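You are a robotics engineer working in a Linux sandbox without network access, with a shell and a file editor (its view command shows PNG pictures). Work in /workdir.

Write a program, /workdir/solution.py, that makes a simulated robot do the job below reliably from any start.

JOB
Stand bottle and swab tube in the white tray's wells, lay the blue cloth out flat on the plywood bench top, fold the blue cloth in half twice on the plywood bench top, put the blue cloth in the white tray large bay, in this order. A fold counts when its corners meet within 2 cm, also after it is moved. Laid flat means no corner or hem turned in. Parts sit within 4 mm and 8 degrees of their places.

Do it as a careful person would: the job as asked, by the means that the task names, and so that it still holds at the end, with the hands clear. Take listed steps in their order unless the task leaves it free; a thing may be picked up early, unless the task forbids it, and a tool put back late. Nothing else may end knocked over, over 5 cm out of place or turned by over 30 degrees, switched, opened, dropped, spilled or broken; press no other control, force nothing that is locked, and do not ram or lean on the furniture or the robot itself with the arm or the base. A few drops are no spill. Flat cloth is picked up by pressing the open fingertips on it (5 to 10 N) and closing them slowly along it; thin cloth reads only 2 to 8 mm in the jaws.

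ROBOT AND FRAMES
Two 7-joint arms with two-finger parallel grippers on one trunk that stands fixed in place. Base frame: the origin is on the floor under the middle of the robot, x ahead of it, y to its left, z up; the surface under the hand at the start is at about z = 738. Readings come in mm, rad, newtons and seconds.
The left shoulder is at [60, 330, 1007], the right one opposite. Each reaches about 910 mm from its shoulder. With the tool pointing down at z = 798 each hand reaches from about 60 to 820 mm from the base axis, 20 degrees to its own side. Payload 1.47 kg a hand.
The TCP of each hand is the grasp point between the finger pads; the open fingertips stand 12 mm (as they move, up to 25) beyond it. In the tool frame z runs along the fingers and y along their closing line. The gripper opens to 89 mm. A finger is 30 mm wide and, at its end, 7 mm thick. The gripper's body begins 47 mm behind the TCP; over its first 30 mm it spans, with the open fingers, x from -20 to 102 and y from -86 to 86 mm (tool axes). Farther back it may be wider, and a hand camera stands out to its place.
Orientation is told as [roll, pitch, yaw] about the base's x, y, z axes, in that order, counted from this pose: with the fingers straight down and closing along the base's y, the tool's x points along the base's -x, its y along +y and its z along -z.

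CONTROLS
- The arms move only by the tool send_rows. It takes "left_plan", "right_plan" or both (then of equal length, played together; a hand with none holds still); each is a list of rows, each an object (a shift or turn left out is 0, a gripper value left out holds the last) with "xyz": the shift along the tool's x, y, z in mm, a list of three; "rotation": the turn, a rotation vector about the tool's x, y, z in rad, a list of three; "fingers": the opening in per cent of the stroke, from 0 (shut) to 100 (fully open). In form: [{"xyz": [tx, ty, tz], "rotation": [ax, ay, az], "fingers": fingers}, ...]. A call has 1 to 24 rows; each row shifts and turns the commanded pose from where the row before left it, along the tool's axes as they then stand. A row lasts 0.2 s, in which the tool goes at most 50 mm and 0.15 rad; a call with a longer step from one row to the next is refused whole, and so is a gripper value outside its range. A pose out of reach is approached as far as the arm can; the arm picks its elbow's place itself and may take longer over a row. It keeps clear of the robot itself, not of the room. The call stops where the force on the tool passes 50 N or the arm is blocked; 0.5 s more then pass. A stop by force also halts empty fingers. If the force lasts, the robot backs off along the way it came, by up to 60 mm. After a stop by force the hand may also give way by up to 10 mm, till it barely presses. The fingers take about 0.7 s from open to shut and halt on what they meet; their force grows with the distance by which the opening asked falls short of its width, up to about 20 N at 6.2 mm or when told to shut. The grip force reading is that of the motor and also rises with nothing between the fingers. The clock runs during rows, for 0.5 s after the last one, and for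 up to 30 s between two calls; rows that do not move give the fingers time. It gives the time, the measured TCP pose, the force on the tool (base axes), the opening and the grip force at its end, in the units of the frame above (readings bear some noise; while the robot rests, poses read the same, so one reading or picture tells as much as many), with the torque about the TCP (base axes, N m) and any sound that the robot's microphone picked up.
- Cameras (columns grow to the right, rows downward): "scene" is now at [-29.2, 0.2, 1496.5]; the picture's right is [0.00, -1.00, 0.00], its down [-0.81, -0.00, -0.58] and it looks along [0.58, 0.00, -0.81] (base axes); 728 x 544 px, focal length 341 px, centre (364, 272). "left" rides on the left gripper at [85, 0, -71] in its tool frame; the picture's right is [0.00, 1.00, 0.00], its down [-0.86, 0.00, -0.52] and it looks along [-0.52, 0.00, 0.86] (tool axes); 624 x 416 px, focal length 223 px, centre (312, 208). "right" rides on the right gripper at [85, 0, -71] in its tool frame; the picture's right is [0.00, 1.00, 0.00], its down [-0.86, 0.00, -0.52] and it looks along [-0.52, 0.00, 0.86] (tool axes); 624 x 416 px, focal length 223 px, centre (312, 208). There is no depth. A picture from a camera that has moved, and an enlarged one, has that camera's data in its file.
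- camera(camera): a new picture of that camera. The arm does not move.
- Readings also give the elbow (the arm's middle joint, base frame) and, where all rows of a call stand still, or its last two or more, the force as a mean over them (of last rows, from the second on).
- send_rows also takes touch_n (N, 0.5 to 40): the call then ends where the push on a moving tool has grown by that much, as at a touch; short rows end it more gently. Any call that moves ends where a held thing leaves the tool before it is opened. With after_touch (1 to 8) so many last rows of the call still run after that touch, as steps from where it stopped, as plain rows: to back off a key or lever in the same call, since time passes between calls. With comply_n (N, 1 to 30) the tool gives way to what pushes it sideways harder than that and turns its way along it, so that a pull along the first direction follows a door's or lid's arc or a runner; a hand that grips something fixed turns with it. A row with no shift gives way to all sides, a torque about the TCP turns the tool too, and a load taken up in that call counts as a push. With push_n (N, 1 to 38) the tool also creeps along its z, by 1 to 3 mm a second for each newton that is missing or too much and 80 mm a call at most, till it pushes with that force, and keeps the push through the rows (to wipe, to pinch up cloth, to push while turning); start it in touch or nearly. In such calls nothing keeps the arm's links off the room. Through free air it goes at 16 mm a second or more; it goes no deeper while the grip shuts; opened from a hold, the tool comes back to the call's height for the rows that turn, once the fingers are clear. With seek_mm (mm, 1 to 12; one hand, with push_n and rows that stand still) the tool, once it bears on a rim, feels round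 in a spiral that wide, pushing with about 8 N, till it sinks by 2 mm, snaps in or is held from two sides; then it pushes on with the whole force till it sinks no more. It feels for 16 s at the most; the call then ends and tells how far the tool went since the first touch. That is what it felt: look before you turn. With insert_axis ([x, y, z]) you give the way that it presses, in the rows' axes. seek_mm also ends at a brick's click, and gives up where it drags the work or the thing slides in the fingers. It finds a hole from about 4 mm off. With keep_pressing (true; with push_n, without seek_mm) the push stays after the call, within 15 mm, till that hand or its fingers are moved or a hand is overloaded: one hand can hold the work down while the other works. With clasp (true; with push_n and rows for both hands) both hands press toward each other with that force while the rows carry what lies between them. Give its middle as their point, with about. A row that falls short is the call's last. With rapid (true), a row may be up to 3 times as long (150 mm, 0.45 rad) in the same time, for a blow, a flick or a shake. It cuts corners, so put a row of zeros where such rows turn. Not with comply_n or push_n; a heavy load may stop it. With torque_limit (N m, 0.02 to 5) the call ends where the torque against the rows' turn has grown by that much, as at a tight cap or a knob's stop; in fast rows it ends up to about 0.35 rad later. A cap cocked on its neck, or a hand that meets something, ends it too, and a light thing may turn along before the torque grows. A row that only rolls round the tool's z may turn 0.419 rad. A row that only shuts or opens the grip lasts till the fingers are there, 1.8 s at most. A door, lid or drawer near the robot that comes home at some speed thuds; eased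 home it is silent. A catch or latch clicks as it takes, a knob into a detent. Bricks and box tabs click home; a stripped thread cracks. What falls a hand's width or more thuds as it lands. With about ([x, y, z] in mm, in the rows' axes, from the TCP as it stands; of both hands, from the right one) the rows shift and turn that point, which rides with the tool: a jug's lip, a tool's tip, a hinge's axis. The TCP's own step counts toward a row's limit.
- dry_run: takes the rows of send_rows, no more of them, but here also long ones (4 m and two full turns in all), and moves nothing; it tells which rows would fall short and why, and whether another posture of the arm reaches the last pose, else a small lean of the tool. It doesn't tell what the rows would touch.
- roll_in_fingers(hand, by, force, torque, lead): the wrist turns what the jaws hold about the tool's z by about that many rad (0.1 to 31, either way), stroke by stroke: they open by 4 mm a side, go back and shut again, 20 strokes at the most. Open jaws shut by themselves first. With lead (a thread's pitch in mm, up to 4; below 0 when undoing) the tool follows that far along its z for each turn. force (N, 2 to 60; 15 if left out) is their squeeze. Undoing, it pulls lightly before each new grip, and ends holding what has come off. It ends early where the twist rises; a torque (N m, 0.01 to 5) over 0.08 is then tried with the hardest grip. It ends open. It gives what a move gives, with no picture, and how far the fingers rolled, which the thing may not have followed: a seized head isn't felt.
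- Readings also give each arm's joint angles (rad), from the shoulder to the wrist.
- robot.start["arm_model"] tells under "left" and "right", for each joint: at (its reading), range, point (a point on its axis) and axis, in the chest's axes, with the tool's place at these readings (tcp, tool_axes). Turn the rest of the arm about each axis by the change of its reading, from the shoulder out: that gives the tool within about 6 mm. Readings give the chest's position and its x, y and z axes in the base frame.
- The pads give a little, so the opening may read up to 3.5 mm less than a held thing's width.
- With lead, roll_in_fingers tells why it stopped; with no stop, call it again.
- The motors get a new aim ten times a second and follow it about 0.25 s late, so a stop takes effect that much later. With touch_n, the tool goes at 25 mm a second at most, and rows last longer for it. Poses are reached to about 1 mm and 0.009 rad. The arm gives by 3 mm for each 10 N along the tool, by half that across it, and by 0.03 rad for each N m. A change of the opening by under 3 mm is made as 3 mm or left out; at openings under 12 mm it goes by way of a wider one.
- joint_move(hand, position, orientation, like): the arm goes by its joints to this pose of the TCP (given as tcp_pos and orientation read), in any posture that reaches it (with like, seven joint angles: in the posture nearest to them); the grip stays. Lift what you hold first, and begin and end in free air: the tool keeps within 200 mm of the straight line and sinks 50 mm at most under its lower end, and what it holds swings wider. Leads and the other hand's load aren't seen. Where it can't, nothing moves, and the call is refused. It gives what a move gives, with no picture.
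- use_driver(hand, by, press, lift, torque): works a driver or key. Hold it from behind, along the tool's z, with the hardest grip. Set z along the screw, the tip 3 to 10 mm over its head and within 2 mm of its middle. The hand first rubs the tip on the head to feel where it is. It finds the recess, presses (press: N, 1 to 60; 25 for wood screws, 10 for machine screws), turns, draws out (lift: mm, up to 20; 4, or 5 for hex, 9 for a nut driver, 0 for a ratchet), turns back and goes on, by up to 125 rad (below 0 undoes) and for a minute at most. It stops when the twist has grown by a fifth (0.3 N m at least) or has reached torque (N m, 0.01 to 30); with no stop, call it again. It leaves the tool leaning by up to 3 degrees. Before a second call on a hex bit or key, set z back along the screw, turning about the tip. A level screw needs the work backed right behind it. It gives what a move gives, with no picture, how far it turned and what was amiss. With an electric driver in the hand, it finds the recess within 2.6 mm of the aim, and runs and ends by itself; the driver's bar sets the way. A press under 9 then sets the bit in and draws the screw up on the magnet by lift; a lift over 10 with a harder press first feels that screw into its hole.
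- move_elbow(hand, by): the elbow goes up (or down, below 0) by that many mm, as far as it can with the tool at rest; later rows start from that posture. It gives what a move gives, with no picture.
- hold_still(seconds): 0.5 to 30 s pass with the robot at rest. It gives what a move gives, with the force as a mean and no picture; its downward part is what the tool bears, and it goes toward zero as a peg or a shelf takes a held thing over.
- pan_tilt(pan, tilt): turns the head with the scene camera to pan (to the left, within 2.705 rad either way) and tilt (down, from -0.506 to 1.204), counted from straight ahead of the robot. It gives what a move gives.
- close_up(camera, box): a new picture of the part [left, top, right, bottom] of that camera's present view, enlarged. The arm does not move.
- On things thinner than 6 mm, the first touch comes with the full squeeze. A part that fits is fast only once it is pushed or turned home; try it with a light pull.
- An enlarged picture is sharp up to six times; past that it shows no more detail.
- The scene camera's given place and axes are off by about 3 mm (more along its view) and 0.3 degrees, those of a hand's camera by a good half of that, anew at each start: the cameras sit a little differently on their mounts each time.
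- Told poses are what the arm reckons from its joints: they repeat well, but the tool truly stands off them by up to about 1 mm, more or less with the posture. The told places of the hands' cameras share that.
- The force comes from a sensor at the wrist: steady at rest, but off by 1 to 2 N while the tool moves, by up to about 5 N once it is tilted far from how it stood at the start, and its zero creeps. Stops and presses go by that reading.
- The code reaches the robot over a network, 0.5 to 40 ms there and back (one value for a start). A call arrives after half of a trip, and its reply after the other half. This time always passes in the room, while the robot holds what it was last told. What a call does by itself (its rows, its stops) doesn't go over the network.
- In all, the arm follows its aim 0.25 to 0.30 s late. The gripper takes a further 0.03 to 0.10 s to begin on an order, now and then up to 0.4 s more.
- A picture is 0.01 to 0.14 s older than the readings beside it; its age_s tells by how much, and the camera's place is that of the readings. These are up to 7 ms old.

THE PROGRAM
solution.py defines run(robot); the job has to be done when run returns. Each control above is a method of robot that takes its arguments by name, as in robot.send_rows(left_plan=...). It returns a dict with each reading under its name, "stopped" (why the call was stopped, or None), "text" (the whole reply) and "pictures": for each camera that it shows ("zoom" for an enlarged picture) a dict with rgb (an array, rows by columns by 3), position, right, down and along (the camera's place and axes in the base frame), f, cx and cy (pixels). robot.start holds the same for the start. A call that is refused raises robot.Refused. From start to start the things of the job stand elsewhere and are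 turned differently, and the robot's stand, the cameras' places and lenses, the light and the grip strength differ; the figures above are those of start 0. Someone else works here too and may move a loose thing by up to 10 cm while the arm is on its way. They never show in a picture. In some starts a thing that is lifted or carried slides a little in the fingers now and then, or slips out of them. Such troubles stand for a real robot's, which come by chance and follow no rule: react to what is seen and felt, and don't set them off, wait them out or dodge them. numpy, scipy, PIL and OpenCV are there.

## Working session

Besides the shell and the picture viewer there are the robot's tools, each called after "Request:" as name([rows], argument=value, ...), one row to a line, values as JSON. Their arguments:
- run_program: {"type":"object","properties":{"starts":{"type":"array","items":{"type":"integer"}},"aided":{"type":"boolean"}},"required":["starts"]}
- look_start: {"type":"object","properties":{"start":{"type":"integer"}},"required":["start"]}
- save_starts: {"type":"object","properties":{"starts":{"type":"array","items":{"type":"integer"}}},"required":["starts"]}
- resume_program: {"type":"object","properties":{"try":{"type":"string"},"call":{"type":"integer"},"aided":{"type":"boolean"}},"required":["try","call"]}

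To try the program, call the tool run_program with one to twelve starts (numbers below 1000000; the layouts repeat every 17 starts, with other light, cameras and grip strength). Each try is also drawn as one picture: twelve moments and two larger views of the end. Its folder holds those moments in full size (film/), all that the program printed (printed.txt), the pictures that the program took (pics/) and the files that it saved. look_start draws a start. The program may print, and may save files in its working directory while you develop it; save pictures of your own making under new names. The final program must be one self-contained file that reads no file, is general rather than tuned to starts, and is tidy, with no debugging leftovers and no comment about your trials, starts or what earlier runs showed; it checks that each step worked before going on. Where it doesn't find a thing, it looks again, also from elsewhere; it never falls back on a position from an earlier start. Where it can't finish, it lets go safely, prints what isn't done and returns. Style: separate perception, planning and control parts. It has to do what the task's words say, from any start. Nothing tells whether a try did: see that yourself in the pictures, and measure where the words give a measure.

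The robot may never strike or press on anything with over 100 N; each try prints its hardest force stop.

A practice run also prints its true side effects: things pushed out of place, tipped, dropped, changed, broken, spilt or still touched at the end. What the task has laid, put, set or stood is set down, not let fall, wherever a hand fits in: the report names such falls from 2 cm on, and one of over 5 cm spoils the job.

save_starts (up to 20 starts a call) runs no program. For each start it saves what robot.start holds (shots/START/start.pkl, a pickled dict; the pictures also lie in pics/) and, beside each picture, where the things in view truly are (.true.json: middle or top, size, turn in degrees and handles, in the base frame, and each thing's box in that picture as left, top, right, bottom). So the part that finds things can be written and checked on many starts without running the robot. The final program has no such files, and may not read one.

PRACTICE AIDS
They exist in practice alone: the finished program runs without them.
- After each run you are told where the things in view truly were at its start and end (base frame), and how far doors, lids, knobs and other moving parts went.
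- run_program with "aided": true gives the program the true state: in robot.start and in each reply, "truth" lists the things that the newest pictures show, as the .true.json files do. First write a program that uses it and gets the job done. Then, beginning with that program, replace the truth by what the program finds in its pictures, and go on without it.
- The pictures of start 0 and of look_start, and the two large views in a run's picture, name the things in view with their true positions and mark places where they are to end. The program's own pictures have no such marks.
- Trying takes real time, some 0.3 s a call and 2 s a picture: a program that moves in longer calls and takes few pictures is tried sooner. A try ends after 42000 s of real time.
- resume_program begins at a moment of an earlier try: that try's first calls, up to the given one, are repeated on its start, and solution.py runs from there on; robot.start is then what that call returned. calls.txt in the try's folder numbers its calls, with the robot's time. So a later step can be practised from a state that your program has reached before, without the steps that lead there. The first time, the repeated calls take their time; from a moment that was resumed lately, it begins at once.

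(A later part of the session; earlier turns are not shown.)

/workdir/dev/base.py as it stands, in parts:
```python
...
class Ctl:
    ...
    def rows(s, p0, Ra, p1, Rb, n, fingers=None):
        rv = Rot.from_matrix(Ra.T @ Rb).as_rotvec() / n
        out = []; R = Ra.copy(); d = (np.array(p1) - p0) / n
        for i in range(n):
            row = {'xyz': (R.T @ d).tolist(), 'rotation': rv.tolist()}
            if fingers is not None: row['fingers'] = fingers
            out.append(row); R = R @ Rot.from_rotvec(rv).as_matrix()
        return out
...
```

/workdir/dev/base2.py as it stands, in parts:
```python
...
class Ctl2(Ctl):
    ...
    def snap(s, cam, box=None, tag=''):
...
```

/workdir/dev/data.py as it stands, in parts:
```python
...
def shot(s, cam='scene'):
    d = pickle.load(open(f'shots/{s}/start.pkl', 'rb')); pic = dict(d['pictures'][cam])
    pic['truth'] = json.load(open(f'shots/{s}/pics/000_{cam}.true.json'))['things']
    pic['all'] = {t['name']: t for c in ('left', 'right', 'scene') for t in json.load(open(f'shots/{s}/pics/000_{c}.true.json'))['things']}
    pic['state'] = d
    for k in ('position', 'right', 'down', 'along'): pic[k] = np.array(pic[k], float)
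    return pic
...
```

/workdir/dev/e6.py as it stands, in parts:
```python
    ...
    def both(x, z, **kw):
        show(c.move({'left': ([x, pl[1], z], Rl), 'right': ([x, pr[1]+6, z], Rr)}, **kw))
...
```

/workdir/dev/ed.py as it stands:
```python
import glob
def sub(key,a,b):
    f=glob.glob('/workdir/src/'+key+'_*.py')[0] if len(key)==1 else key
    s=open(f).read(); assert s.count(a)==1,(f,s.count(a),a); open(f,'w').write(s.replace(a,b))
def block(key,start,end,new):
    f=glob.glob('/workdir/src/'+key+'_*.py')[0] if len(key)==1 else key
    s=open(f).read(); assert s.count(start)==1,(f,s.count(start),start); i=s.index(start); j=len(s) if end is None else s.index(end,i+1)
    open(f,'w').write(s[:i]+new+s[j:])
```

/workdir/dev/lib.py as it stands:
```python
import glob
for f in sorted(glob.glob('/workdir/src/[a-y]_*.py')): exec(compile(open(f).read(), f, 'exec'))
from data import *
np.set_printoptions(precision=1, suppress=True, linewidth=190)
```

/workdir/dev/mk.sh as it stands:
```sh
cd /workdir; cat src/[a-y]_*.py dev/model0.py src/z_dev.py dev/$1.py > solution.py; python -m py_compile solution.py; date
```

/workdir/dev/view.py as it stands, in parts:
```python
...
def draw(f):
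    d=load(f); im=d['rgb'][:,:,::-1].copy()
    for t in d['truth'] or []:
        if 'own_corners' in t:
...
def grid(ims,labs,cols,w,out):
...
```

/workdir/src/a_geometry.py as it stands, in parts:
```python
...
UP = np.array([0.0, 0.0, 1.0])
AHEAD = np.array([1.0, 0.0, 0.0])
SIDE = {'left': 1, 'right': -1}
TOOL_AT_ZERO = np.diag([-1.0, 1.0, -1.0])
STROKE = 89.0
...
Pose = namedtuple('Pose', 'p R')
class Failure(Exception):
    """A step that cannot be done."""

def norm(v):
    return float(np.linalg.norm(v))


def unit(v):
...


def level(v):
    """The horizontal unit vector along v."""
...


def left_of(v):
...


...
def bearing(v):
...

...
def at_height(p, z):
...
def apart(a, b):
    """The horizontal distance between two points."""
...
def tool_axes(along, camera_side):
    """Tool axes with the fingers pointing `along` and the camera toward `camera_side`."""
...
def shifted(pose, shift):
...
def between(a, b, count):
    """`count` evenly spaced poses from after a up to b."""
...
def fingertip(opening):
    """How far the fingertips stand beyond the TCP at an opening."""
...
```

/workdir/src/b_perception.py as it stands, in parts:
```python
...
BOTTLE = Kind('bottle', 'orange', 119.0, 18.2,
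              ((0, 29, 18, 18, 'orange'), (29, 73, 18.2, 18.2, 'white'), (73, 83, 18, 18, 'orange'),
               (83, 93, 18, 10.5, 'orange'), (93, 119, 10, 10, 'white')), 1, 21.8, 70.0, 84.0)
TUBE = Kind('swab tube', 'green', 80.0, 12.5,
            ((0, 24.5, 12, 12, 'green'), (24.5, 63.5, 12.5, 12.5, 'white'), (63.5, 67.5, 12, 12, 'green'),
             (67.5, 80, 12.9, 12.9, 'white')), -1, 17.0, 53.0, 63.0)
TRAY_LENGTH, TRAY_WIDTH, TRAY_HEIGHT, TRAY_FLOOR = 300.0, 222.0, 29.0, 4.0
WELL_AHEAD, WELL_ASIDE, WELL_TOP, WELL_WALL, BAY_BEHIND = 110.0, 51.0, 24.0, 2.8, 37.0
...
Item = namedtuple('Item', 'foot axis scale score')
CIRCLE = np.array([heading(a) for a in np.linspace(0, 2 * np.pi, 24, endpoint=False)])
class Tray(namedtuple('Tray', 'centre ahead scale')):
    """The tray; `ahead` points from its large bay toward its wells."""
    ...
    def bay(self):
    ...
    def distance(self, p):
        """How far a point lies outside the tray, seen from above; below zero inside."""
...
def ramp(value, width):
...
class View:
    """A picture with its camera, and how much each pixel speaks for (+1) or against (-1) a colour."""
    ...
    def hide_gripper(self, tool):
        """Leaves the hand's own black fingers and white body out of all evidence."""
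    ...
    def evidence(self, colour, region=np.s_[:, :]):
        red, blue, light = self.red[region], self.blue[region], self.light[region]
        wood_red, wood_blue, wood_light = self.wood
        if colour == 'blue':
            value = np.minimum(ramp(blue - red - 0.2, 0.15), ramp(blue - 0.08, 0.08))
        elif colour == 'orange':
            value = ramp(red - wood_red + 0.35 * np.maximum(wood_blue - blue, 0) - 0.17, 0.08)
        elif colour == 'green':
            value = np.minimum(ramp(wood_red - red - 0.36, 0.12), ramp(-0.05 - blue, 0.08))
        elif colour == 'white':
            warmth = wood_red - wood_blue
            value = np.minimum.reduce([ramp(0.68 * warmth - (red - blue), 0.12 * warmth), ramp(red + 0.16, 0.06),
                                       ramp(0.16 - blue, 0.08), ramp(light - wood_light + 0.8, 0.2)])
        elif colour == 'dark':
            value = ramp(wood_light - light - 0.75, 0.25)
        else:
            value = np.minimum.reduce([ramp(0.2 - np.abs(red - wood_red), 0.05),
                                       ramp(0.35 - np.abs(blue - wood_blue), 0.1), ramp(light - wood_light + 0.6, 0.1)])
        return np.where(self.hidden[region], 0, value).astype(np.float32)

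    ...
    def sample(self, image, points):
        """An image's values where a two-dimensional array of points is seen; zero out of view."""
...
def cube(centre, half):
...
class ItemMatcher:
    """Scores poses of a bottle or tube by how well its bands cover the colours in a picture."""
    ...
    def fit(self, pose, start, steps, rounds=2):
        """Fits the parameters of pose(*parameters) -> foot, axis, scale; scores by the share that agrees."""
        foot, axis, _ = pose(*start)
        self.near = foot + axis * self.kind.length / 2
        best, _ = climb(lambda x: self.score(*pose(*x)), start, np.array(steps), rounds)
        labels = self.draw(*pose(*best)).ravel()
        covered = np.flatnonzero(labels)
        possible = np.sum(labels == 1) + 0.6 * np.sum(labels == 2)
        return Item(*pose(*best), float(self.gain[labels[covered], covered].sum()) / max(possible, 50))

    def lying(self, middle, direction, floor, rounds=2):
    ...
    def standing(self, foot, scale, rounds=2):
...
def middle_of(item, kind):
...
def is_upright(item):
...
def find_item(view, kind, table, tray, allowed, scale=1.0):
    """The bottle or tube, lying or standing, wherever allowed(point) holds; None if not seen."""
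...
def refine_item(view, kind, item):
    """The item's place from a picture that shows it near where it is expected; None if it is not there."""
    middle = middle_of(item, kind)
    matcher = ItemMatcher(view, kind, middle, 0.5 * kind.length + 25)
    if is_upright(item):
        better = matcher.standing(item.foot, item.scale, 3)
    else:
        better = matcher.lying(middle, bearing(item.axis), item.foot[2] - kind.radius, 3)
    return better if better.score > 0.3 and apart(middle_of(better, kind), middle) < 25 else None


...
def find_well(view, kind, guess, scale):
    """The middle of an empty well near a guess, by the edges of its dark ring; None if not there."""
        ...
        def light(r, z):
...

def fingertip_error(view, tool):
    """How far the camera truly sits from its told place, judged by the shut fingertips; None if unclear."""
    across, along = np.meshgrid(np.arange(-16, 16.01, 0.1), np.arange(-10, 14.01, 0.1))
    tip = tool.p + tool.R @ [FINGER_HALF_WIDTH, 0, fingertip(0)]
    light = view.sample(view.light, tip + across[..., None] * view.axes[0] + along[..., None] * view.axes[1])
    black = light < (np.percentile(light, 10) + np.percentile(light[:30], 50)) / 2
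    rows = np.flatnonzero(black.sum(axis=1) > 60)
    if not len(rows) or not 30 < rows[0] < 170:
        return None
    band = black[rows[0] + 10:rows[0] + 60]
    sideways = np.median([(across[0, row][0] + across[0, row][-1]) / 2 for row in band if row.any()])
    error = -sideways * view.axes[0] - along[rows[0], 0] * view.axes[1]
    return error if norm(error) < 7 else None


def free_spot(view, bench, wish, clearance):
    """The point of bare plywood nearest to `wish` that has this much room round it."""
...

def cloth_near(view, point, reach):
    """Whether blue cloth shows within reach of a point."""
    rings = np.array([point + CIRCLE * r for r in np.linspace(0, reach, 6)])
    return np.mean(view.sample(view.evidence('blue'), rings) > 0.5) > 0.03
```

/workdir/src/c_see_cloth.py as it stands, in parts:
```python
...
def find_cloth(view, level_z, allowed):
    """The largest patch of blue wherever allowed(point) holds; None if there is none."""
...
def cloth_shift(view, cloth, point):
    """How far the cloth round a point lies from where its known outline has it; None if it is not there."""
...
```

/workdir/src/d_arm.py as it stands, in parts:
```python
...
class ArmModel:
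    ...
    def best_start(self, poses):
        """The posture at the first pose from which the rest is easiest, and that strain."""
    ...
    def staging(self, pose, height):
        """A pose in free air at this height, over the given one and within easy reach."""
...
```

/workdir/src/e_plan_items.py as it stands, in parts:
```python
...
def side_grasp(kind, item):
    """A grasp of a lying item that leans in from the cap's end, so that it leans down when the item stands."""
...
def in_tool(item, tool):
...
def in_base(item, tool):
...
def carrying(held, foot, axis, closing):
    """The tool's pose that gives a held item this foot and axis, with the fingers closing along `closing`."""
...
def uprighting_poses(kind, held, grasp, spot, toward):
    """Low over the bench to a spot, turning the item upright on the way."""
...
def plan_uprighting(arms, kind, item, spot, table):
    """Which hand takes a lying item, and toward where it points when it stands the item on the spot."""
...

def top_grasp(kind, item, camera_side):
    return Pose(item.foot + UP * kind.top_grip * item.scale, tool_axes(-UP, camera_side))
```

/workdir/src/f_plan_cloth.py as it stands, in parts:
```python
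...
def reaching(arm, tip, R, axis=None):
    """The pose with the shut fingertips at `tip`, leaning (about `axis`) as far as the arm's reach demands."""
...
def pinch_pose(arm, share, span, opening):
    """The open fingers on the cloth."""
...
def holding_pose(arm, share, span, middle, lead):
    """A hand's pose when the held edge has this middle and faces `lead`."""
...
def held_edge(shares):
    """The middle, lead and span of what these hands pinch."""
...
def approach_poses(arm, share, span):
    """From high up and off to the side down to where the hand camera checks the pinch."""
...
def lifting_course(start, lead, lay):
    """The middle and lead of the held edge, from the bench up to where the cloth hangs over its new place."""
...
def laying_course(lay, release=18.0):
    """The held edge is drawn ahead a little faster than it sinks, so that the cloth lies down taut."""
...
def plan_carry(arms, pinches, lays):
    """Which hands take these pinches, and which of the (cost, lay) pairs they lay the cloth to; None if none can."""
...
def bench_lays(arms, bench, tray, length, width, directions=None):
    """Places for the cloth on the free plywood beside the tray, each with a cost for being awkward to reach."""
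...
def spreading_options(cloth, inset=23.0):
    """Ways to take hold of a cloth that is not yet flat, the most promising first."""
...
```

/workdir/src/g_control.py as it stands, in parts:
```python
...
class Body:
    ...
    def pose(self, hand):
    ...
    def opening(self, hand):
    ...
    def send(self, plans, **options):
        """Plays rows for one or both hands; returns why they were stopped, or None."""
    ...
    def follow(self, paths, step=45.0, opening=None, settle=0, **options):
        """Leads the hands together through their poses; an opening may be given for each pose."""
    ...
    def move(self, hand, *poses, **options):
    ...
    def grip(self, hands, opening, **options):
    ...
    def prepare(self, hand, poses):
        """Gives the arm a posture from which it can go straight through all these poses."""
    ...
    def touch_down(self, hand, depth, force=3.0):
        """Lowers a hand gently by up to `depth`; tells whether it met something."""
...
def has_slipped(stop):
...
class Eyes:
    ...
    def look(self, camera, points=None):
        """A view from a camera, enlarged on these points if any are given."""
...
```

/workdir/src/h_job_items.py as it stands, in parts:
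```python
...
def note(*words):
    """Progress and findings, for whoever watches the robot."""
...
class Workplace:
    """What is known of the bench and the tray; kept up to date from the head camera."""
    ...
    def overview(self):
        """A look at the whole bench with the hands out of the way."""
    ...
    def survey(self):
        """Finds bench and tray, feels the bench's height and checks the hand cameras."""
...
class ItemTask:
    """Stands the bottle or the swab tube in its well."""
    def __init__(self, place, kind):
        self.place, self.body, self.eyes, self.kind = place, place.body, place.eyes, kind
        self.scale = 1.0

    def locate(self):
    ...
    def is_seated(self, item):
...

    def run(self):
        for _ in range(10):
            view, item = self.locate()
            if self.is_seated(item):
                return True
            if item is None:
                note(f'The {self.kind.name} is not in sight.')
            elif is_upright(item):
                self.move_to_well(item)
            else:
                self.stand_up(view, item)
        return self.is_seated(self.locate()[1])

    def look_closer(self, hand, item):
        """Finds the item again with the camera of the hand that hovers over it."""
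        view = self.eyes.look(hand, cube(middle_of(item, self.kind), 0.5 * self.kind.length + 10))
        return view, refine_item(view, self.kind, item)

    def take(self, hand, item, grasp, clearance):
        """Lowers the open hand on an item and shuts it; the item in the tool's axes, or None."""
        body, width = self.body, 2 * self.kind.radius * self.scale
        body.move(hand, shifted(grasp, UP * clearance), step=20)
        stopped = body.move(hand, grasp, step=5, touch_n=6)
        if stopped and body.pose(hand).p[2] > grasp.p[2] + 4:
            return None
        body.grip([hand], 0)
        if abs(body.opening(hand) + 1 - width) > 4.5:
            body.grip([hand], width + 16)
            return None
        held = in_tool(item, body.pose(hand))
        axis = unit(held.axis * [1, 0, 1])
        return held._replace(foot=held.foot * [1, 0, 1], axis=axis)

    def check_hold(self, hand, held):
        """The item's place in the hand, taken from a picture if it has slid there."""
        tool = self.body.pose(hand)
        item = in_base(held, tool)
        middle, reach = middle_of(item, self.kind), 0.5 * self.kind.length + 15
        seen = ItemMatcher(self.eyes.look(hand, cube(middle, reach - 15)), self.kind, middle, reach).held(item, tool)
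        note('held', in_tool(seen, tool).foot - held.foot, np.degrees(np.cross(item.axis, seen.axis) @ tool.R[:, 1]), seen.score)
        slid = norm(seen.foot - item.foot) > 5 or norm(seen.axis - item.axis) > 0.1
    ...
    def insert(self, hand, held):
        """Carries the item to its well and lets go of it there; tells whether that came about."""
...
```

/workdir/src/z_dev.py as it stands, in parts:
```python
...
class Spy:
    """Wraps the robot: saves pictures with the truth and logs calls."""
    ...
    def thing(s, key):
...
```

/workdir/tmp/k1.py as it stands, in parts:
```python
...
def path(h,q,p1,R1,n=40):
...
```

```bash
cd /workdir && cat > src/i_job_cloth.py <<'E'


RELEASE = 18.0


class ClothHands:
    """Pinches the cloth off the bench, lets it hang and lays it down again, with one hand or both."""

    def __init__(self, place, carry):
        self.body, self.eyes = place.body, place.eyes
        self.shares, self.lay = carry
        self.start, self.lead, self.span = held_edge(list(self.shares.values()))

    def paths(self, course):
        return {hand: [holding_pose(self.body.arms[hand], share, self.span, *step) for step in course]
                for hand, share in self.shares.items()}

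    def holds(self):
        return all(self.body.opening(hand) > 0.6 for hand in self.shares)

    def approach(self, opening):
        body = self.body
        onward = self.paths(lifting_course(self.start, self.lead, self.lay) + laying_course(self.lay))
        paths = {hand: approach_poses(body.arms[hand], share, self.span) for hand, share in self.shares.items()}
        for hand, share in self.shares.items():
            body.prepare(hand, paths[hand] + [pinch_pose(body.arms[hand], share, self.span, 0)] + onward[hand])
        return body.follow(paths, opening=opening, settle=1) is None

    def aim(self, points):
        """Moves the pinches to these points."""
        self.shares = {hand: share._replace(pinch=share.pinch._replace(point=points[hand]))
                       for hand, share in self.shares.items()}
        self.start, self.lead, self.span = held_edge(list(self.shares.values()))

    def check_aim(self, cloth):
        """Corrects the pinches by the hand cameras; tells whether the cloth still lies there."""
        points = {}
        for hand, share in self.shares.items():
            point = share.pinch.point
            shift = cloth_shift(self.eyes.look(hand, point + CIRCLE * 90), cloth, point)
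            log('shift', hand, shift)
            if shift is None:
                return False
            points[hand] = point + shift
        self.aim(points)
        return True

    def pinch(self, opening, force):
        """Presses the open fingertips on the cloth and closes them along it; tells whether all hands hold it."""
        body = self.body
        poses = {hand: pinch_pose(body.arms[hand], share, self.span, opening) for hand, share in self.shares.items()}
        body.follow({hand: [shifted(pose, UP * 22)] for hand, pose in poses.items()}, opening=opening, step=30)
        body.follow({hand: [pose] for hand, pose in poses.items()}, step=5, touch_n=force)
        body.send({hand: [{}, {}, {'fingers': 1200 / STROKE}] for hand in poses}, push_n=force)
        body.send({hand: [{'xyz': [0, 0, -0.25 * force]}, {'xyz': [0, 0, -0.01]}, {'fingers': 0}] for hand in poses})
        return self.holds()

    def carry(self, course, step):
        """Goes through a course to its end, also if the cloth slips on the way."""
        paths = self.paths(course)
        for _ in range(3):
            if not has_slipped(self.body.follow(paths, step=step)):
                break
            hand = next(iter(paths))
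            gaps = [norm(pose.p - self.body.pose(hand).p) for pose in paths[hand]]
            paths = {hand: poses[min(int(np.argmin(gaps)) + 1, len(poses) - 1):] for hand, poses in paths.items()}

    def lift(self):
        self.carry(lifting_course(self.start, self.lead, self.lay), 35)

    def stretch(self):
        """Draws the hands apart until the held edge is taut."""
        if len(self.shares) == 2 and self.holds():
            self.span = 1.12 * CLOTH_SIDE
            self.body.follow(self.paths(lifting_course(self.start, self.lead, self.lay)[-1:]), step=4, touch_n=2.2)
            tips = [pose.p + pose.R[:, 2] * fingertip(0) for pose in map(self.body.pose, self.shares)]
            self.span = apart(*tips) - 5

    def lay_down(self, release=18.0):
        course = laying_course(self.lay, release)
        self.carry(course[:1], 35)
        self.carry(course[1:], 25)
        end, ahead = course[-1]
        away = [(end + ahead * along + UP * up, ahead) for along, up in ((10, 0), (14, 0), (23, 42), (23, 90))]
        self.body.follow(self.paths(away), opening=[27, 36, 36, 36], step=24)


class ClothTask:
    """Lays the cloth out flat, folds it twice and puts it into the tray's large bay."""

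    def __init__(self, place):
        self.place, self.body, self.eyes = place, place.body, place.eyes

    def locate(self):
        place = self.place
        for _ in range(3):
            cloth = find_cloth(place.overview(), self.body.table + 2, place.on_bench)
            if cloth is not None:
                return find_cloth(self.eyes.look('scene', cloth.middle + CIRCLE * 300), self.body.table + 2, place.on_bench) or cloth
        raise Failure('the cloth is not in sight')

    def shake_out(self, cloth, options):
        """Hangs the cloth from the first of these holds that can be reached, and lays it down drawn out."""
        body, place = self.body, self.place
        for score, name, pinches in options:
            span = apart(pinches[0].point, pinches[-1].point)
            length, width = {'single': (430, 170), 'edge': (375, 300), 'pair': (315, CLOTH_SIDE)}[name]
            carry = plan_carry(body.arms, pinches, bench_lays(body.arms, place.bench, place.tray, length, width))
            if carry is not None:
                break
            log('cannot', name, score, [p.point for p in pinches])
        else:
            raise Failure('the cloth lies out of reach')
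        hands = ClothHands(place, carry)
        record(cloth, name, score, carry)
        if hands.approach(60) and hands.check_aim(cloth):
            if not hands.pinch(48, 7):
                note('missed', [body.opening(h) for h in hands.shares])
                body.grip(hands.shares, 40)
                return
            hands.lift()
            hands.stretch()
            hung(hands)
            hands.lay_down(RELEASE)
E
python - <<'E'
import sys; sys.path.insert(0,'dev')
from ed import *
sub('b',"    error = -sideways * view.axes[0] - along[rows[0], 0] * view.axes[1]\n","    error = -sideways * view.axes[0] - (along[rows[0], 0] - FINGERTIP_ROUNDING) * view.axes[1]\n")
sub('b',"def fingertip_error(view, tool):","FINGERTIP_ROUNDING = 1.75\n\n\ndef fingertip_error(view, tool):")
sub('b',"    return better if better.score > 0.3 and apart(middle_of(better, kind), middle) < 25 else None","    return better if better.score > 0.3 and apart(middle_of(better, kind), middle) < 25 else None")
sub('b',"""        return Item(*pose(*best), float(self.gain[labels[covered], covered].sum()) / max(possible, 50))
""","""        gains = self.gain[labels[covered], covered]
        self.colour_share = float(gains[labels[covered] % 2 == 1].sum()) / max(np.sum(labels == 1), 50)
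        return Item(*pose(*best), float(gains.sum()) / max(possible, 50))
""")
sub('b',"    return better if better.score > 0.3 and apart(middle_of(better, kind), middle) < 25 else None","    agrees = better.score > 0.3 or matcher.colour_share > 0.4\n    return better if agrees and apart(middle_of(better, kind), middle) < 25 else None")
E
cat > tmp/t5.py <<'E'
import sys,time; sys.path.insert(0,'dev')
from lib import *
import re
def pose_of(st,h): return Pose(np.array(st[h+'_tcp_pos'],float),Rotation.from_euler('xyz',st[h+'_orientation']).as_matrix()@TOOL_AT_ZERO)
ims=[]
for run in sorted(glob.glob('runs/017_*')):
    corr={}
    for f in sorted(glob.glob(run+'/snap*')):
        h=f.split('_')[-1][:-4]
        if h=='scene': continue
        d=snap(f); tool=pose_of(d['state'],h); v=View(d,tool.R@corr.get(h,np.zeros(3))); v.hide_gripper(tool)
        if h not in corr:
            corr[h]=tool.R.T@fingertip_error(v,tool); continue
        for kind,key in ((BOTTLE,'bottle'),(TUBE,'tube')):
            t=thing(d,key)
            if t is None or d['state'][h+'_opening']<50 or tool.R[2,2]>-0.95: continue
            c=np.array(t.get('middle') or t.get('centre') or t.get('top'))
            if apart(c,tool.p)>20: continue
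            it=Item(at_height(tool.p,d['table']),UP,1.0,0)
            m=ItemMatcher(v,kind,middle_of(it,kind),0.5*kind.length+25); b=m.standing(it.foot,1.0,3)
            print(run[9:],f[-12:-4],key,round(b.score,2),round(m.colour_share,2),(b.foot-c)[:2],corr[h])
E
python tmp/t5.py
```

```text
start0 011_left bottle 0.56 0.91 [-1.  -0.1] [-0.8 -0.7 -0.5]
start0 019_left tube 0.32 -0.31 [-0.9  2. ] [-0.8 -0.7 -0.5]
start0 021_left tube 0.31 -0.31 [-1.   1.9] [-0.8 -0.7 -0.5]
start0 023_left tube 0.31 -0.28 [-1.   1.5] [-0.8 -0.7 -0.5]
start0 025_left tube 0.31 -0.34 [-0.9  1.6] [-0.8 -0.7 -0.5]
start0 027_left tube 0.33 -0.33 [-0.8  1.7] [-0.8 -0.7 -0.5]
start1 011_left bottle 0.57 0.9 [0.4 0.9] [ 0.  -1.8  0. ]
start1 019_left tube 0.44 -0.05 [-0.4  1. ] [ 0.  -1.8  0. ]
start10 011_left bottle 0.0 0.0 [ 4.6 -2.7] [-0.3 -0.2 -0.2]
start10 013_left bottle 0.0 0.0 [1.6 0.3] [-0.3 -0.2 -0.2]
start10 015_left bottle 0.0 0.0 [ 1.7 -0.2] [-0.3 -0.2 -0.2]
start10 017_left bottle 0.0 0.0 [ 6.5 -5.1] [-0.3 -0.2 -0.2]
start10 019_left bottle 0.0 0.0 [ -1.8 -10. ] [-0.3 -0.2 -0.2]
start10 021_left bottle 0.0 0.0 [1.1 0.6] [-0.3 -0.2 -0.2]
start10 023_left bottle 0.0 0.0 [1.5 0. ] [-0.3 -0.2 -0.2]
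start10 025_left bottle 0.0 0.0 [1.3 0.9] [-0.3 -0.2 -0.2]
start10 027_left bottle 0.0 0.0 [1.8 0.4] [-0.3 -0.2 -0.2]
start10 033_left tube 0.58 -0.07 [-0.9  0.4] [-0.3 -0.2 -0.2]
start13 011_left bottle 0.55 0.78 [-0.8 -0.7] [-0.4 -0.9 -0.2]
start13 020_left bottle 0.55 0.78 [-0.8 -0.9] [-0.4 -0.9 -0.2]
start13 028_left tube 0.54 -0.12 [-1.4  0.8] [-0.4 -0.9 -0.2]
start2 011_left bottle 0.7 0.76 [-0.3 -0. ] [-1.1  0.8 -0.6]
start2 019_left tube 0.65 -0.06 [-1.1  1.1] [-1.1  0.8 -0.6]
start3 011_left bottle 0.74 0.93 [-0.1  0.8] [ 2.1 -0.4  1.3]
start3 014_left bottle 0.74 0.92 [-0.1  0.9] [ 2.1 -0.4  1.3]
start3 016_left bottle 0.69 0.92 [0.  0.6] [ 2.1 -0.4  1.3]
start3 024_left tube 0.54 0.18 [-0.9  1.1] [ 2.1 -0.4  1.3]
start4 011_left bottle 0.74 0.86 [-0.6 -0.6] [-0.6 -1.5 -0.4]
start4 019_left tube 0.61 -0.34 [-0.1 -0.3] [-0.6 -1.5 -0.4]
start5 011_left bottle 0.64 0.8 [-0.3  2. ] [0.1 0.7 0.1]
start5 019_left tube 0.38 -0.04 [-0.8  1.9] [0.1 0.7 0.1]
start7 011_left bottle 0.7 0.78 [-0.5  0.3] [ 0.1 -1.2  0.1]
start7 014_left bottle 0.69 0.78 [-0.8 -0.1] [ 0.1 -1.2  0.1]
start7 022_left tube 0.59 -0.11 [-1.8  1.1] [ 0.1 -1.2  0.1]
start8 011_left bottle 0.66 0.78 [-0.4 -1. ] [-2.6 -0.6 -1.6]
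start8 019_left tube 0.58 0.36 [-0.8  0.5] [-2.6 -0.6 -1.6]
start9 011_left bottle 0.53 0.39 [-0.9  0.7] [-1.8 -0.8 -1.1]
start9 019_left tube 0.66 0.6 [-1.5  0.6] [-1.8 -0.8 -1.1]
```

```bash
cd /workdir && cat > tmp/t6.py <<'E'
import sys,time; sys.path.insert(0,'dev')
from lib import *
def pose_of(st,h): return Pose(np.array(st[h+'_tcp_pos'],float),Rotation.from_euler('xyz',st[h+'_orientation']).as_matrix()@TOOL_AT_ZERO)
ims=[]
for f in ('0/snap019','5/snap019','4/snap019'):
    d=snap(f'runs/017_start{f}_left.pkl'); h='left'; tool=pose_of(d['state'],h); v=View(d); v.hide_gripper(tool); kind=TUBE
    it=Item(at_height(tool.p,d['table']),UP,1.0,0)
    m=ItemMatcher(v,kind,middle_of(it,kind),0.5*kind.length+25); b=m.standing(it.foot,1.0,3)
    lab=np.zeros(v.light.shape,np.uint8); L=m.draw(b.foot,UP,1); lab[m.origin[1]:m.origin[1]+L.shape[0],m.origin[0]:m.origin[0]+L.shape[1]]=L
    im=d['rgb'].copy(); e=cv2.Canny(lab*60,10,20)>0; im2=np.dstack([v.evidence('white'),v.evidence('green'),v.evidence('wood')]); im2=((im2+1)*127).astype(np.uint8); im2[e]=255
    ims+= [im[60:360,200:430],im2[60:360,200:430]]
    for k in (1,2): print(f,k,np.percentile(v.red[lab==k],[20,50,80])*100,np.percentile(v.blue[lab==k],[20,50,80])*100,np.percentile(v.light[lab==k],[20,50,80]),np.array(v.wood)*100)
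grid(ims,6,280)
E
python tmp/t6.py
```

```text
0/snap019 1 [-30.1 -21.7  -5.8] [-70.  -65.6 -57.4] [4.6 4.7 4.9] [  9.6 -39.2 517.4]
0/snap019 2 [1.9 3.4 9.2] [-29.8 -16.3 -13.3] [5.2 5.4 5.4] [  9.6 -39.2 517.4]
5/snap019 1 [-20.7 -12.3   2.3] [-68.5 -60.8 -55.3] [4.5 4.6 4.8] [ 24.  -57.5 525.2]
5/snap019 2 [14.1 15.6 21.2] [-43.  -18.5 -14.2] [5.2 5.3 5.4] [ 24.  -57.5 525.2]
4/snap019 1 [-25.7 -18.5  -6.7] [-50.9 -48.  -42.7] [4.5 4.6 4.7] [ 12.8 -43.5 500.5]
4/snap019 2 [1.2 2.5 6.4] [-19.5  -7.9  -6.1] [5.1 5.2 5.2] [ 12.8 -43.5 500.5]
```

View /workdir/tmp/a.png

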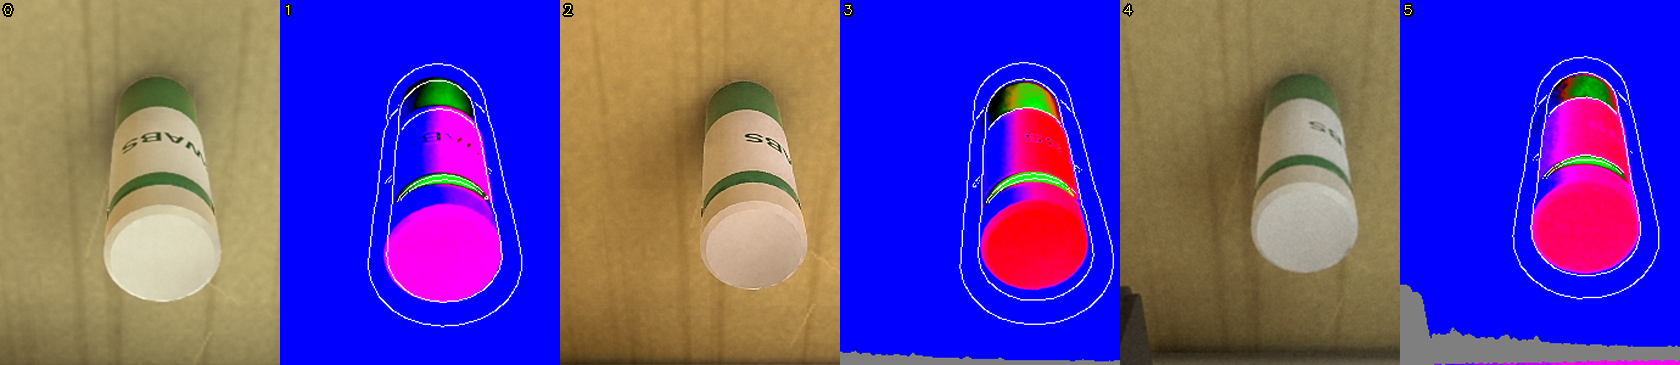

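```bash
cd /workdir && python - <<'E'
import sys; sys.path.insert(0,'dev')
from ed import *
sub('b',"""        gains = self.gain[labels[covered], covered]
        self.colour_share = float(gains[labels[covered] % 2 == 1].sum()) / max(np.sum(labels == 1), 50)
        return Item(*pose(*best), float(gains.sum()) / max(possible, 50))
""","""        return Item(*pose(*best), float(self.gain[labels[covered], covered].sum()) / max(possible, 50))
""")
sub('b',"    agrees = better.score > 0.3 or matcher.colour_share > 0.4\n    return better if agrees and","    return better if better.score > 0.25 and")
sub('b',"""            value = np.minimum(ramp(wood_red - red - 0.36, 0.12), ramp(-0.05 - blue, 0.08))
""","""            in_the_open = np.minimum(ramp(wood_red - red - 0.36, 0.12), ramp(-0.05 - blue, 0.08))
            lit_by_wood = np.minimum(ramp(wood_red - red - 0.2, 0.08), ramp(wood_blue + 0.08 - blue, 0.08))
            value = np.maximum(in_the_open, lit_by_wood)
""")
block('e','def top_grasp',None,'''def top_grasp(kind, item, camera_side):
    return Pose(item.foot + UP * kind.top_grip * item.scale, tool_axes(-UP, camera_side))


def waist_grasp(kind, item, camera):
    """A grasp of a lying item from straight above, with the camera toward its cap (1) or its foot (-1)."""
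    height = item.foot[2] - kind.radius + fingertip(2 * kind.radius) + 3
    return Pose(at_height(middle_of(item, kind), height), tool_axes(-UP, camera * item.axis))


def relaying_poses(grasp, camera, spot, axis):
    """Low over the bench to a spot, turning a lying item to point along `axis`."""
    lifted = shifted(grasp, UP * 40)
    return [lifted] + between(lifted, Pose(at_height(spot, lifted.p[2]), tool_axes(-UP, camera * axis)), 3)


def plan_relaying(arms, kind, item, spot, axis):
    """The hand and camera side that can move a lying item to a spot; None if there are none."""
    def strain(option):
        grasp = waist_grasp(kind, item, option[1])
        return arms[option[0]].best_start([shifted(grasp, UP * 90), grasp] + relaying_poses(grasp, option[1], spot, axis))[1]
    best = min(itertools.product(SIDE, (1, -1)), key=strain)
    return best if strain(best) < 10 else None
''')
sub('a','''def norm(v):''','''class Slip(Exception):
    """A carried thing has left its hold."""


def norm(v):''')
block('h','    def run(self):',None,'''    def run(self):
        for _ in range(12):
            view, item = self.locate()
            if self.is_seated(item):
                return True
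            try:
                if item is None:
                    note(f'The {self.kind.name} is not in sight.')
                elif is_upright(item):
                    self.move_to_well(item)
                elif not self.uncover(view, item):
                    self.stand_up(view, item)
            except Slip as slip:
                note(f'The {self.kind.name} slipped.')
                self.give_up_hold(*slip.args)
        return self.is_seated(self.locate()[1])

    def uncover(self, view, item):
        """Draws the cloth off the item's cap if it lies over it; tells whether there was need."""
        cap = item.foot + item.axis * (self.kind.length * item.scale - 8) + UP * 5
        if self.uncovered >= 2 or not cloth_over(view, cap, 6):
            return False
        self.uncovered += 1
        note('uncover')
        body, place = self.body, self.place
        point = at_height(cap + item.axis * 58, body.table + 4)
        hand = min(SIDE, key=lambda h: apart(point, body.arms[h].shoulder))
        R = tool_axes(-UP, item.axis)
        poses = [reaching(body.arms[hand], point + item.axis * along + UP * up, R, R[:, 1])
                 for along, up in ((0, 200), (0, 70), (0, 0), (10, 12), (100, 16), (100, 70))]
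        body.prepare(hand, poses)
        body.move(hand, *poses[:2], opening=56)
        body.move(hand, poses[2], step=5, touch_n=4)
        body.grip([hand], 0)
        body.move(hand, *poses[3:5], step=15)
        self.eyes.look('scene', point + CIRCLE * 200)
        body.grip([hand], 50)
        body.move(hand, poses[5])
        return True

    def look_closer(self, hand, item):
        """Finds the item again with the camera of the hand that hovers over it."""
        view = self.eyes.look(hand, cube(middle_of(item, self.kind), 0.5 * self.kind.length + 10))
        return refine_item(view, self.kind, item)

    def width(self):
        return 2 * self.kind.radius * self.scale

    def grips_body(self, hand):
        return abs(self.body.opening(hand) + 1 - self.width()) < 4.5

    def take(self, hand, item, grasp, clearance):
        """Lowers the open hand on an item and shuts it; the item in the tool's axes, or None."""
        body = self.body
        body.move(hand, shifted(grasp, UP * clearance), step=20)
        stopped = body.move(hand, grasp, step=5, touch_n=6)
        if stopped and body.pose(hand).p[2] > grasp.p[2] + 4:
            return None
        body.grip([hand], 0)
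        if not self.grips_body(hand):
            body.grip([hand], self.width() + 16)
            return None
        held = in_tool(item, body.pose(hand))
        return held._replace(foot=held.foot * [1, 0, 1], axis=unit(held.axis * [1, 0, 1]))

    def carry(self, hand, *poses, **options):
        if has_slipped(self.body.move(hand, *poses, **options)) or not self.grips_body(hand):
            raise Slip(hand)

    def give_up_hold(self, hand):
        """Lowers what the fingers may still have caught, and opens them."""
        if self.body.opening(hand) > 4:
            self.body.touch_down(hand, 55, 2.5)
        self.let_go(hand)

    def check_hold(self, hand, held):
        """The item's place in the hand, taken from a picture if it has clearly slid there."""
        tool = self.body.pose(hand)
        item = in_base(held, tool)
        middle, reach = middle_of(item, self.kind), 0.5 * self.kind.length + 15
        seen = ItemMatcher(self.eyes.look(hand, cube(middle, reach - 15)), self.kind, middle, reach).held(item, tool)
        log('held', in_tool(seen, tool).foot - held.foot, np.degrees(np.cross(item.axis, seen.axis) @ tool.R[:, 1]), seen.score)
        shift, swing = seen.foot - item.foot, norm(seen.axis - item.axis)
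        slid = abs(shift @ item.axis) > 10 or norm(np.cross(shift, item.axis)) > 4 or swing > 0.1
        return in_tool(seen, tool) if slid and seen.score > 0.3 and norm(shift) < 28 and swing < 0.45 else held

    def set_down(self, hand, held, spot):
        """Stands the held item on the bench and opens the hand."""
        self.carry(hand, carrying(held, spot + UP * 24, UP, level(self.body.pose(hand).R[:, 1])), step=5, touch_n=5)
        self.body.touch_down(hand, 50)
        self.let_go(hand)

    def let_go(self, hand):
        self.body.send({hand: [{'fingers': 100 * (self.width() + extra) / STROKE} for extra in (6, 22)]})

    def stand_up(self, view, item):
        """Takes the lying item, turns it upright and stands it beside the tray."""
        body, kind, place = self.body, self.kind, self.place
        spot = free_spot(view, place.bench, place.tray.place(30, -225), 75)
        by_tray = min(place.tray.distance(item.foot + item.axis * along) for along in (50, 110)) < 45
        plan = None if by_tray else plan_uprighting(body.arms, kind, item, spot, body.table)
        if plan is None:
            return self.lay_handier(view, item)
        hand, hover = plan.hand, plan.poses[0]
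        body.prepare(hand, plan.poses)
        body.move(hand, body.arms[hand].staging(hover, body.table + 200), hover, opening=2 * kind.radius + 17, settle=1)
        item = self.look_closer(hand, item)
        if item is None:
            return
        self.scale = float(np.clip(item.scale, 0.95, 1.05))
        held = self.take(hand, item, side_grasp(kind, item), 45)
        if held is None:
            return
        poses = uprighting_poses(kind, held, body.pose(hand), spot, plan.toward)
        self.carry(hand, poses[0], step=15)
        self.carry(hand, *poses[1:], step=30, settle=1)
        self.set_down(hand, self.check_hold(hand, held), spot)
        body.move(hand, shifted(body.pose(hand), UP * 45 - plan.toward * 60), step=25)

    def lay_handier(self, view, item):
        """Moves an item that lies awkwardly to where it can be stood up."""
        body, kind, bench = self.body, self.kind, self.place.bench
        spot, axis = free_spot(view, bench, bench.place(130, 330), 85), -left_of(bench.ahead)
        plan = plan_relaying(body.arms, kind, item, spot, axis)
        if plan is None:
            raise Failure(f'the {kind.name} lies out of reach')
        hand, camera = plan
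        grasp = waist_grasp(kind, item, camera)
        hover = shifted(grasp, UP * 90)
        body.prepare(hand, [hover, grasp] + relaying_poses(grasp, camera, spot, axis))
        body.move(hand, body.arms[hand].staging(hover, body.table + 200), hover, opening=2 * kind.radius + 17, settle=1)
        item = self.look_closer(hand, item)
        if item is not None and self.take(hand, item, waist_grasp(kind, item, camera), 50) is not None:
            self.carry(hand, *relaying_poses(body.pose(hand), camera, spot, axis), step=25)
            body.touch_down(hand, 55)
            self.let_go(hand)

    def move_to_well(self, item):
        """Takes the standing item from above and lowers it into its well."""
        body, kind, tray = self.body, self.kind, self.place.tray
        camera_side = -left_of(tray.ahead)
        clearance = (kind.length - kind.top_grip) * self.scale + 32
        grasp = top_grasp(kind, item, camera_side)
        hover = shifted(grasp, UP * (clearance + 25))
        over_well = shifted(grasp, tray.well(kind) - item.foot + UP * 50)
        hand = min(SIDE, key=lambda h: body.arms[h].best_start([hover, grasp, over_well])[1] + (h == 'right'))
        body.prepare(hand, [hover, grasp, over_well])
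        body.move(hand, body.arms[hand].staging(hover, body.table + 240), hover, opening=self.width() + 34, settle=1)
        item = self.look_closer(hand, item)
        held = item and self.take(hand, item, top_grasp(kind, item, camera_side), clearance)
        if held is None:
            return
        if not self.insert(hand, held):
            held = self.check_hold(hand, held)
            pose = carrying(held, at_height(item.foot, body.table + 48), UP, level(body.pose(hand).R[:, 1]))
            self.carry(hand, Pose(at_height(body.pose(hand).p, pose.p[2]), pose.R), pose, step=25)
            self.set_down(hand, held, item.foot)
        body.move(hand, shifted(body.pose(hand), UP * clearance), step=20)

    def insert(self, hand, held):
        """Carries the item to its well and lets go of it there; tells whether that came about."""
        body, kind, tray = self.body, self.kind, self.place.tray
        closing, well = level(body.pose(hand).R[:, 1]), tray.well(kind)

        def over(point, height):
            return carrying(held, at_height(point, body.table + height), UP, closing)

        def is_down():
            log('down?', body.pose(hand).p - over(well, TRAY_FLOOR).p)
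            return body.pose(hand).p[2] < over(well, TRAY_FLOOR + 11).p[2]

        for _ in range(3):
            self.carry(hand, over(in_base(held, body.pose(hand)).foot, 48), step=15)
            self.carry(hand, over(well - tray.ahead * 62, 48), step=30, settle=2)
            well = find_well(self.eyes.look(hand, cube(well + UP * 15, 45)), kind, well, tray.scale)
            if well is None:
                return False
            held = self.check_hold(hand, held)
            self.carry(hand, over(well, 48), over(well, WELL_TOP + 15), step=20, settle=1)
            body.touch_down(hand, WELL_TOP + 30, 2.5)
            if not is_down() and self.grips_body(hand):
                body.send({hand: [{}, {}]}, push_n=6, seek_mm=6)
            if is_down() or not self.grips_body(hand):
                self.let_go(hand)
                return True
        return False
''')
sub('h','        self.scale = 1.0\n','        self.scale, self.uncovered = 1.0, 0\n')
block('b','def cloth_near',None,'''def cloth_over(view, point, reach):
    """Whether blue cloth hides most of what lies within reach of a point."""
    rings = np.array([point + CIRCLE * r for r in np.linspace(0, reach, 6)])
    return np.mean(view.sample(view.evidence('blue'), rings) > 0) > 0.5
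''')
E
python - <<'E'
s=open('/workdir/src/z_dev.py').read()
s+='''

def start_dev(robot):
    global note, log, record, hung, SPY
    spy = SPY = Spy(robot); note = spy.say
    def log(*a): print('   >>', *a, file=spy.log, flush=True)
    def record(cloth, name, score, carry):
        t = spy.thing('cloth'); pts = [sh.pinch.point for sh in carry.shares.values()]
        near = ['%d:%.0f' % (np.argmin(d), d.min()) for d in [np.linalg.norm((np.array(t['own_corners']) - p)[:, :2], axis=1) for p in pts]] if t else ''
        note('#%d' % spy.k, 'A %.2f' % (cloth.area / CLOTH_SIDE ** 2), t and t['lies_open'], name, '%.2f' % score, ''.join(h[0] for h in carry.shares), *near, 'dir %.0f' % np.degrees(bearing(carry.lay.direction)))
        pickle.dump({'name': name, 'score': score, 'pinches': [tuple(sh.pinch) for sh in carry.shares.values()], 'lay': tuple(carry.lay)}, open('act%03d.pkl' % spy.k, 'wb'))
    def hung(hands):
        log('hung span', hands.span, [hands.body.opening(h) for h in hands.shares])
        spy.tag = '_hung'; hands.eyes.look('scene', hands.lay.middle + UP * 150 + CIRCLE * 330); spy.tag = ''
    place = Workplace(spy); spy.body = place.body
    return spy, place
'''
open('/workdir/src/z_dev.py','w').write(s)
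E
cat > dev/x3.py <<'E'
def run(robot):
    global RELEASE
    spy, place = start_dev(robot)
    try:
        place.survey()
        note('items', [ItemTask(place, kind).run() for kind in (BOTTLE, TUBE)])
        task = ClothTask(place); rng = np.random.default_rng(int(spy.start['left_tcp_pos'][0] * 10))
        for k in range(8):
            cloth = task.locate(); options = spreading_options(cloth)
            if k == 0: options = [o for o in options if o[1] == 'single']
            RELEASE = rng.choice([18.0, 36.0]); log('release', RELEASE)
            task.shake_out(cloth, options)
        cloth = task.locate(); note('end', cloth.area / CLOTH_SIDE ** 2, spy.thing('cloth')['lies_open'])
    except Exception:
        print(traceback.format_exc()[-700:])
E
sh dev/mk.sh x3; cat tmp/t1.py | head -30; cat > tmp/t7.py <<'E'
import sys,time; sys.path.insert(0,'dev')
from lib import *
for s in range(17):
    p=shot(s); v=View(p); t=thing(p,'cloth'); z=min(c[2] for c in t['own_corners'])-1
    tray=Tray(np.array([500,300,z]),AHEAD,1); o=[]
    for kind in (BOTTLE,TUBE):
        it=find_item(v,kind,z,tray,lambda q:-480<q[1]<0 and 250<q[0]<650)
        cap = it.foot + it.axis * (kind.length * it.scale - 8) + UP * 5
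        o+=[round(it.score,2),bool(cloth_over(v,cap,6))]
    print(s,o,end=' | ')
E
python tmp/t7.py
```

```text
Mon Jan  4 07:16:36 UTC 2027
import sys,time; sys.path.insert(0,'dev')
from lib import *
for s in range(int(sys.argv[1]),int(sys.argv[2])):
    p=shot(s); v=View(p); b=thing(p,'bench'); Z=b['top'][2]; t0=time.time()
    tray=find_tray(v,Z); t1=time.time()
    if tray is None: print(s,'no tray'); continue
    bay=thing(p,'large bay'); e=tray.bay()-bay['top']; tt=thing(p,'cleaning tray')
    be=find_bench(v,Z,tray); fw=heading(np.radians(b['yaw']+90)); co=np.array(b['top'])-fw*395-left_of(fw)*600
    out='%d tray %s %.1f sc %.3f bench %s %.1f '%(s,e[:2],np.degrees(bearing(tray.ahead))-bay['yaw']-90,tray.scale/(tt['size'][1]/300) if tt else 0,(be.corner-co)[:2] if be else None,np.degrees(bearing(be.ahead))-b['yaw']-90 if be else 0)
    t2=time.time()
    for k,n in((BOTTLE,'bottle'),(TUBE,'tube')):
        it=find_item(v,k,Z,tray,lambda q: min(be.coordinates(q))>-30 and be.coordinates(q)[0]<700 and be.coordinates(q)[1]<1000); t=thing(p,n)
        if it is None: out+='| NONE '; continue
        out+='| %s %s %.0f sc %.2f s %.2f '%('UP' if is_upright(it) else '',(middle_of(it,k)-t['centre'])[:2],np.degrees(wrap(bearing(it.axis)-np.radians(t['yaw']+90))),it.scale*k.length/t['size'][2],it.score)
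    print(out,'%.1f %.1f %.1f'%(t1-t0,t2-t1,time.time()-t2))
0 [np.float64(0.83), False, np.float64(0.78), False] | 1 [np.float64(0.8), False, np.float64(0.75), False] | 2 [np.float64(0.69), True, np.float64(0.64), False] | 3 [np.float64(0.72), True, np.float64(0.7), False] | 4 [np.float64(0.77), False, np.float64(0.74), False] | 5 [np.float64(0.79), False, np.float64(0.65), False] | 6 [np.float64(0.73), True, np.float64(0.82), False] | 7 [np.float64(0.83), False, np.float64(0.8), False] | 8 [np.float64(0.82), False, np.float64(0.84), False] | 9 [np.float64(0.75), False, np.float64(0.82), False] | 10 [np.float64(0.73), True, np.float64(0.77), False] | 11 [np.float64(0.7), False, np.float64(0.73), False] | 12 [np.float64(0.73), False, np.float64(0.76), False] | 13 [np.float64(0.78), False, np.float64(0.73), False] | 14 [np.float64(0.85), False, np.float64(0.78), False] | 15 [np.float64(0.75), False, np.float64(0.74), False] | 16 [np.float64(0.8), False, np.float64(0.77), False] | 
```

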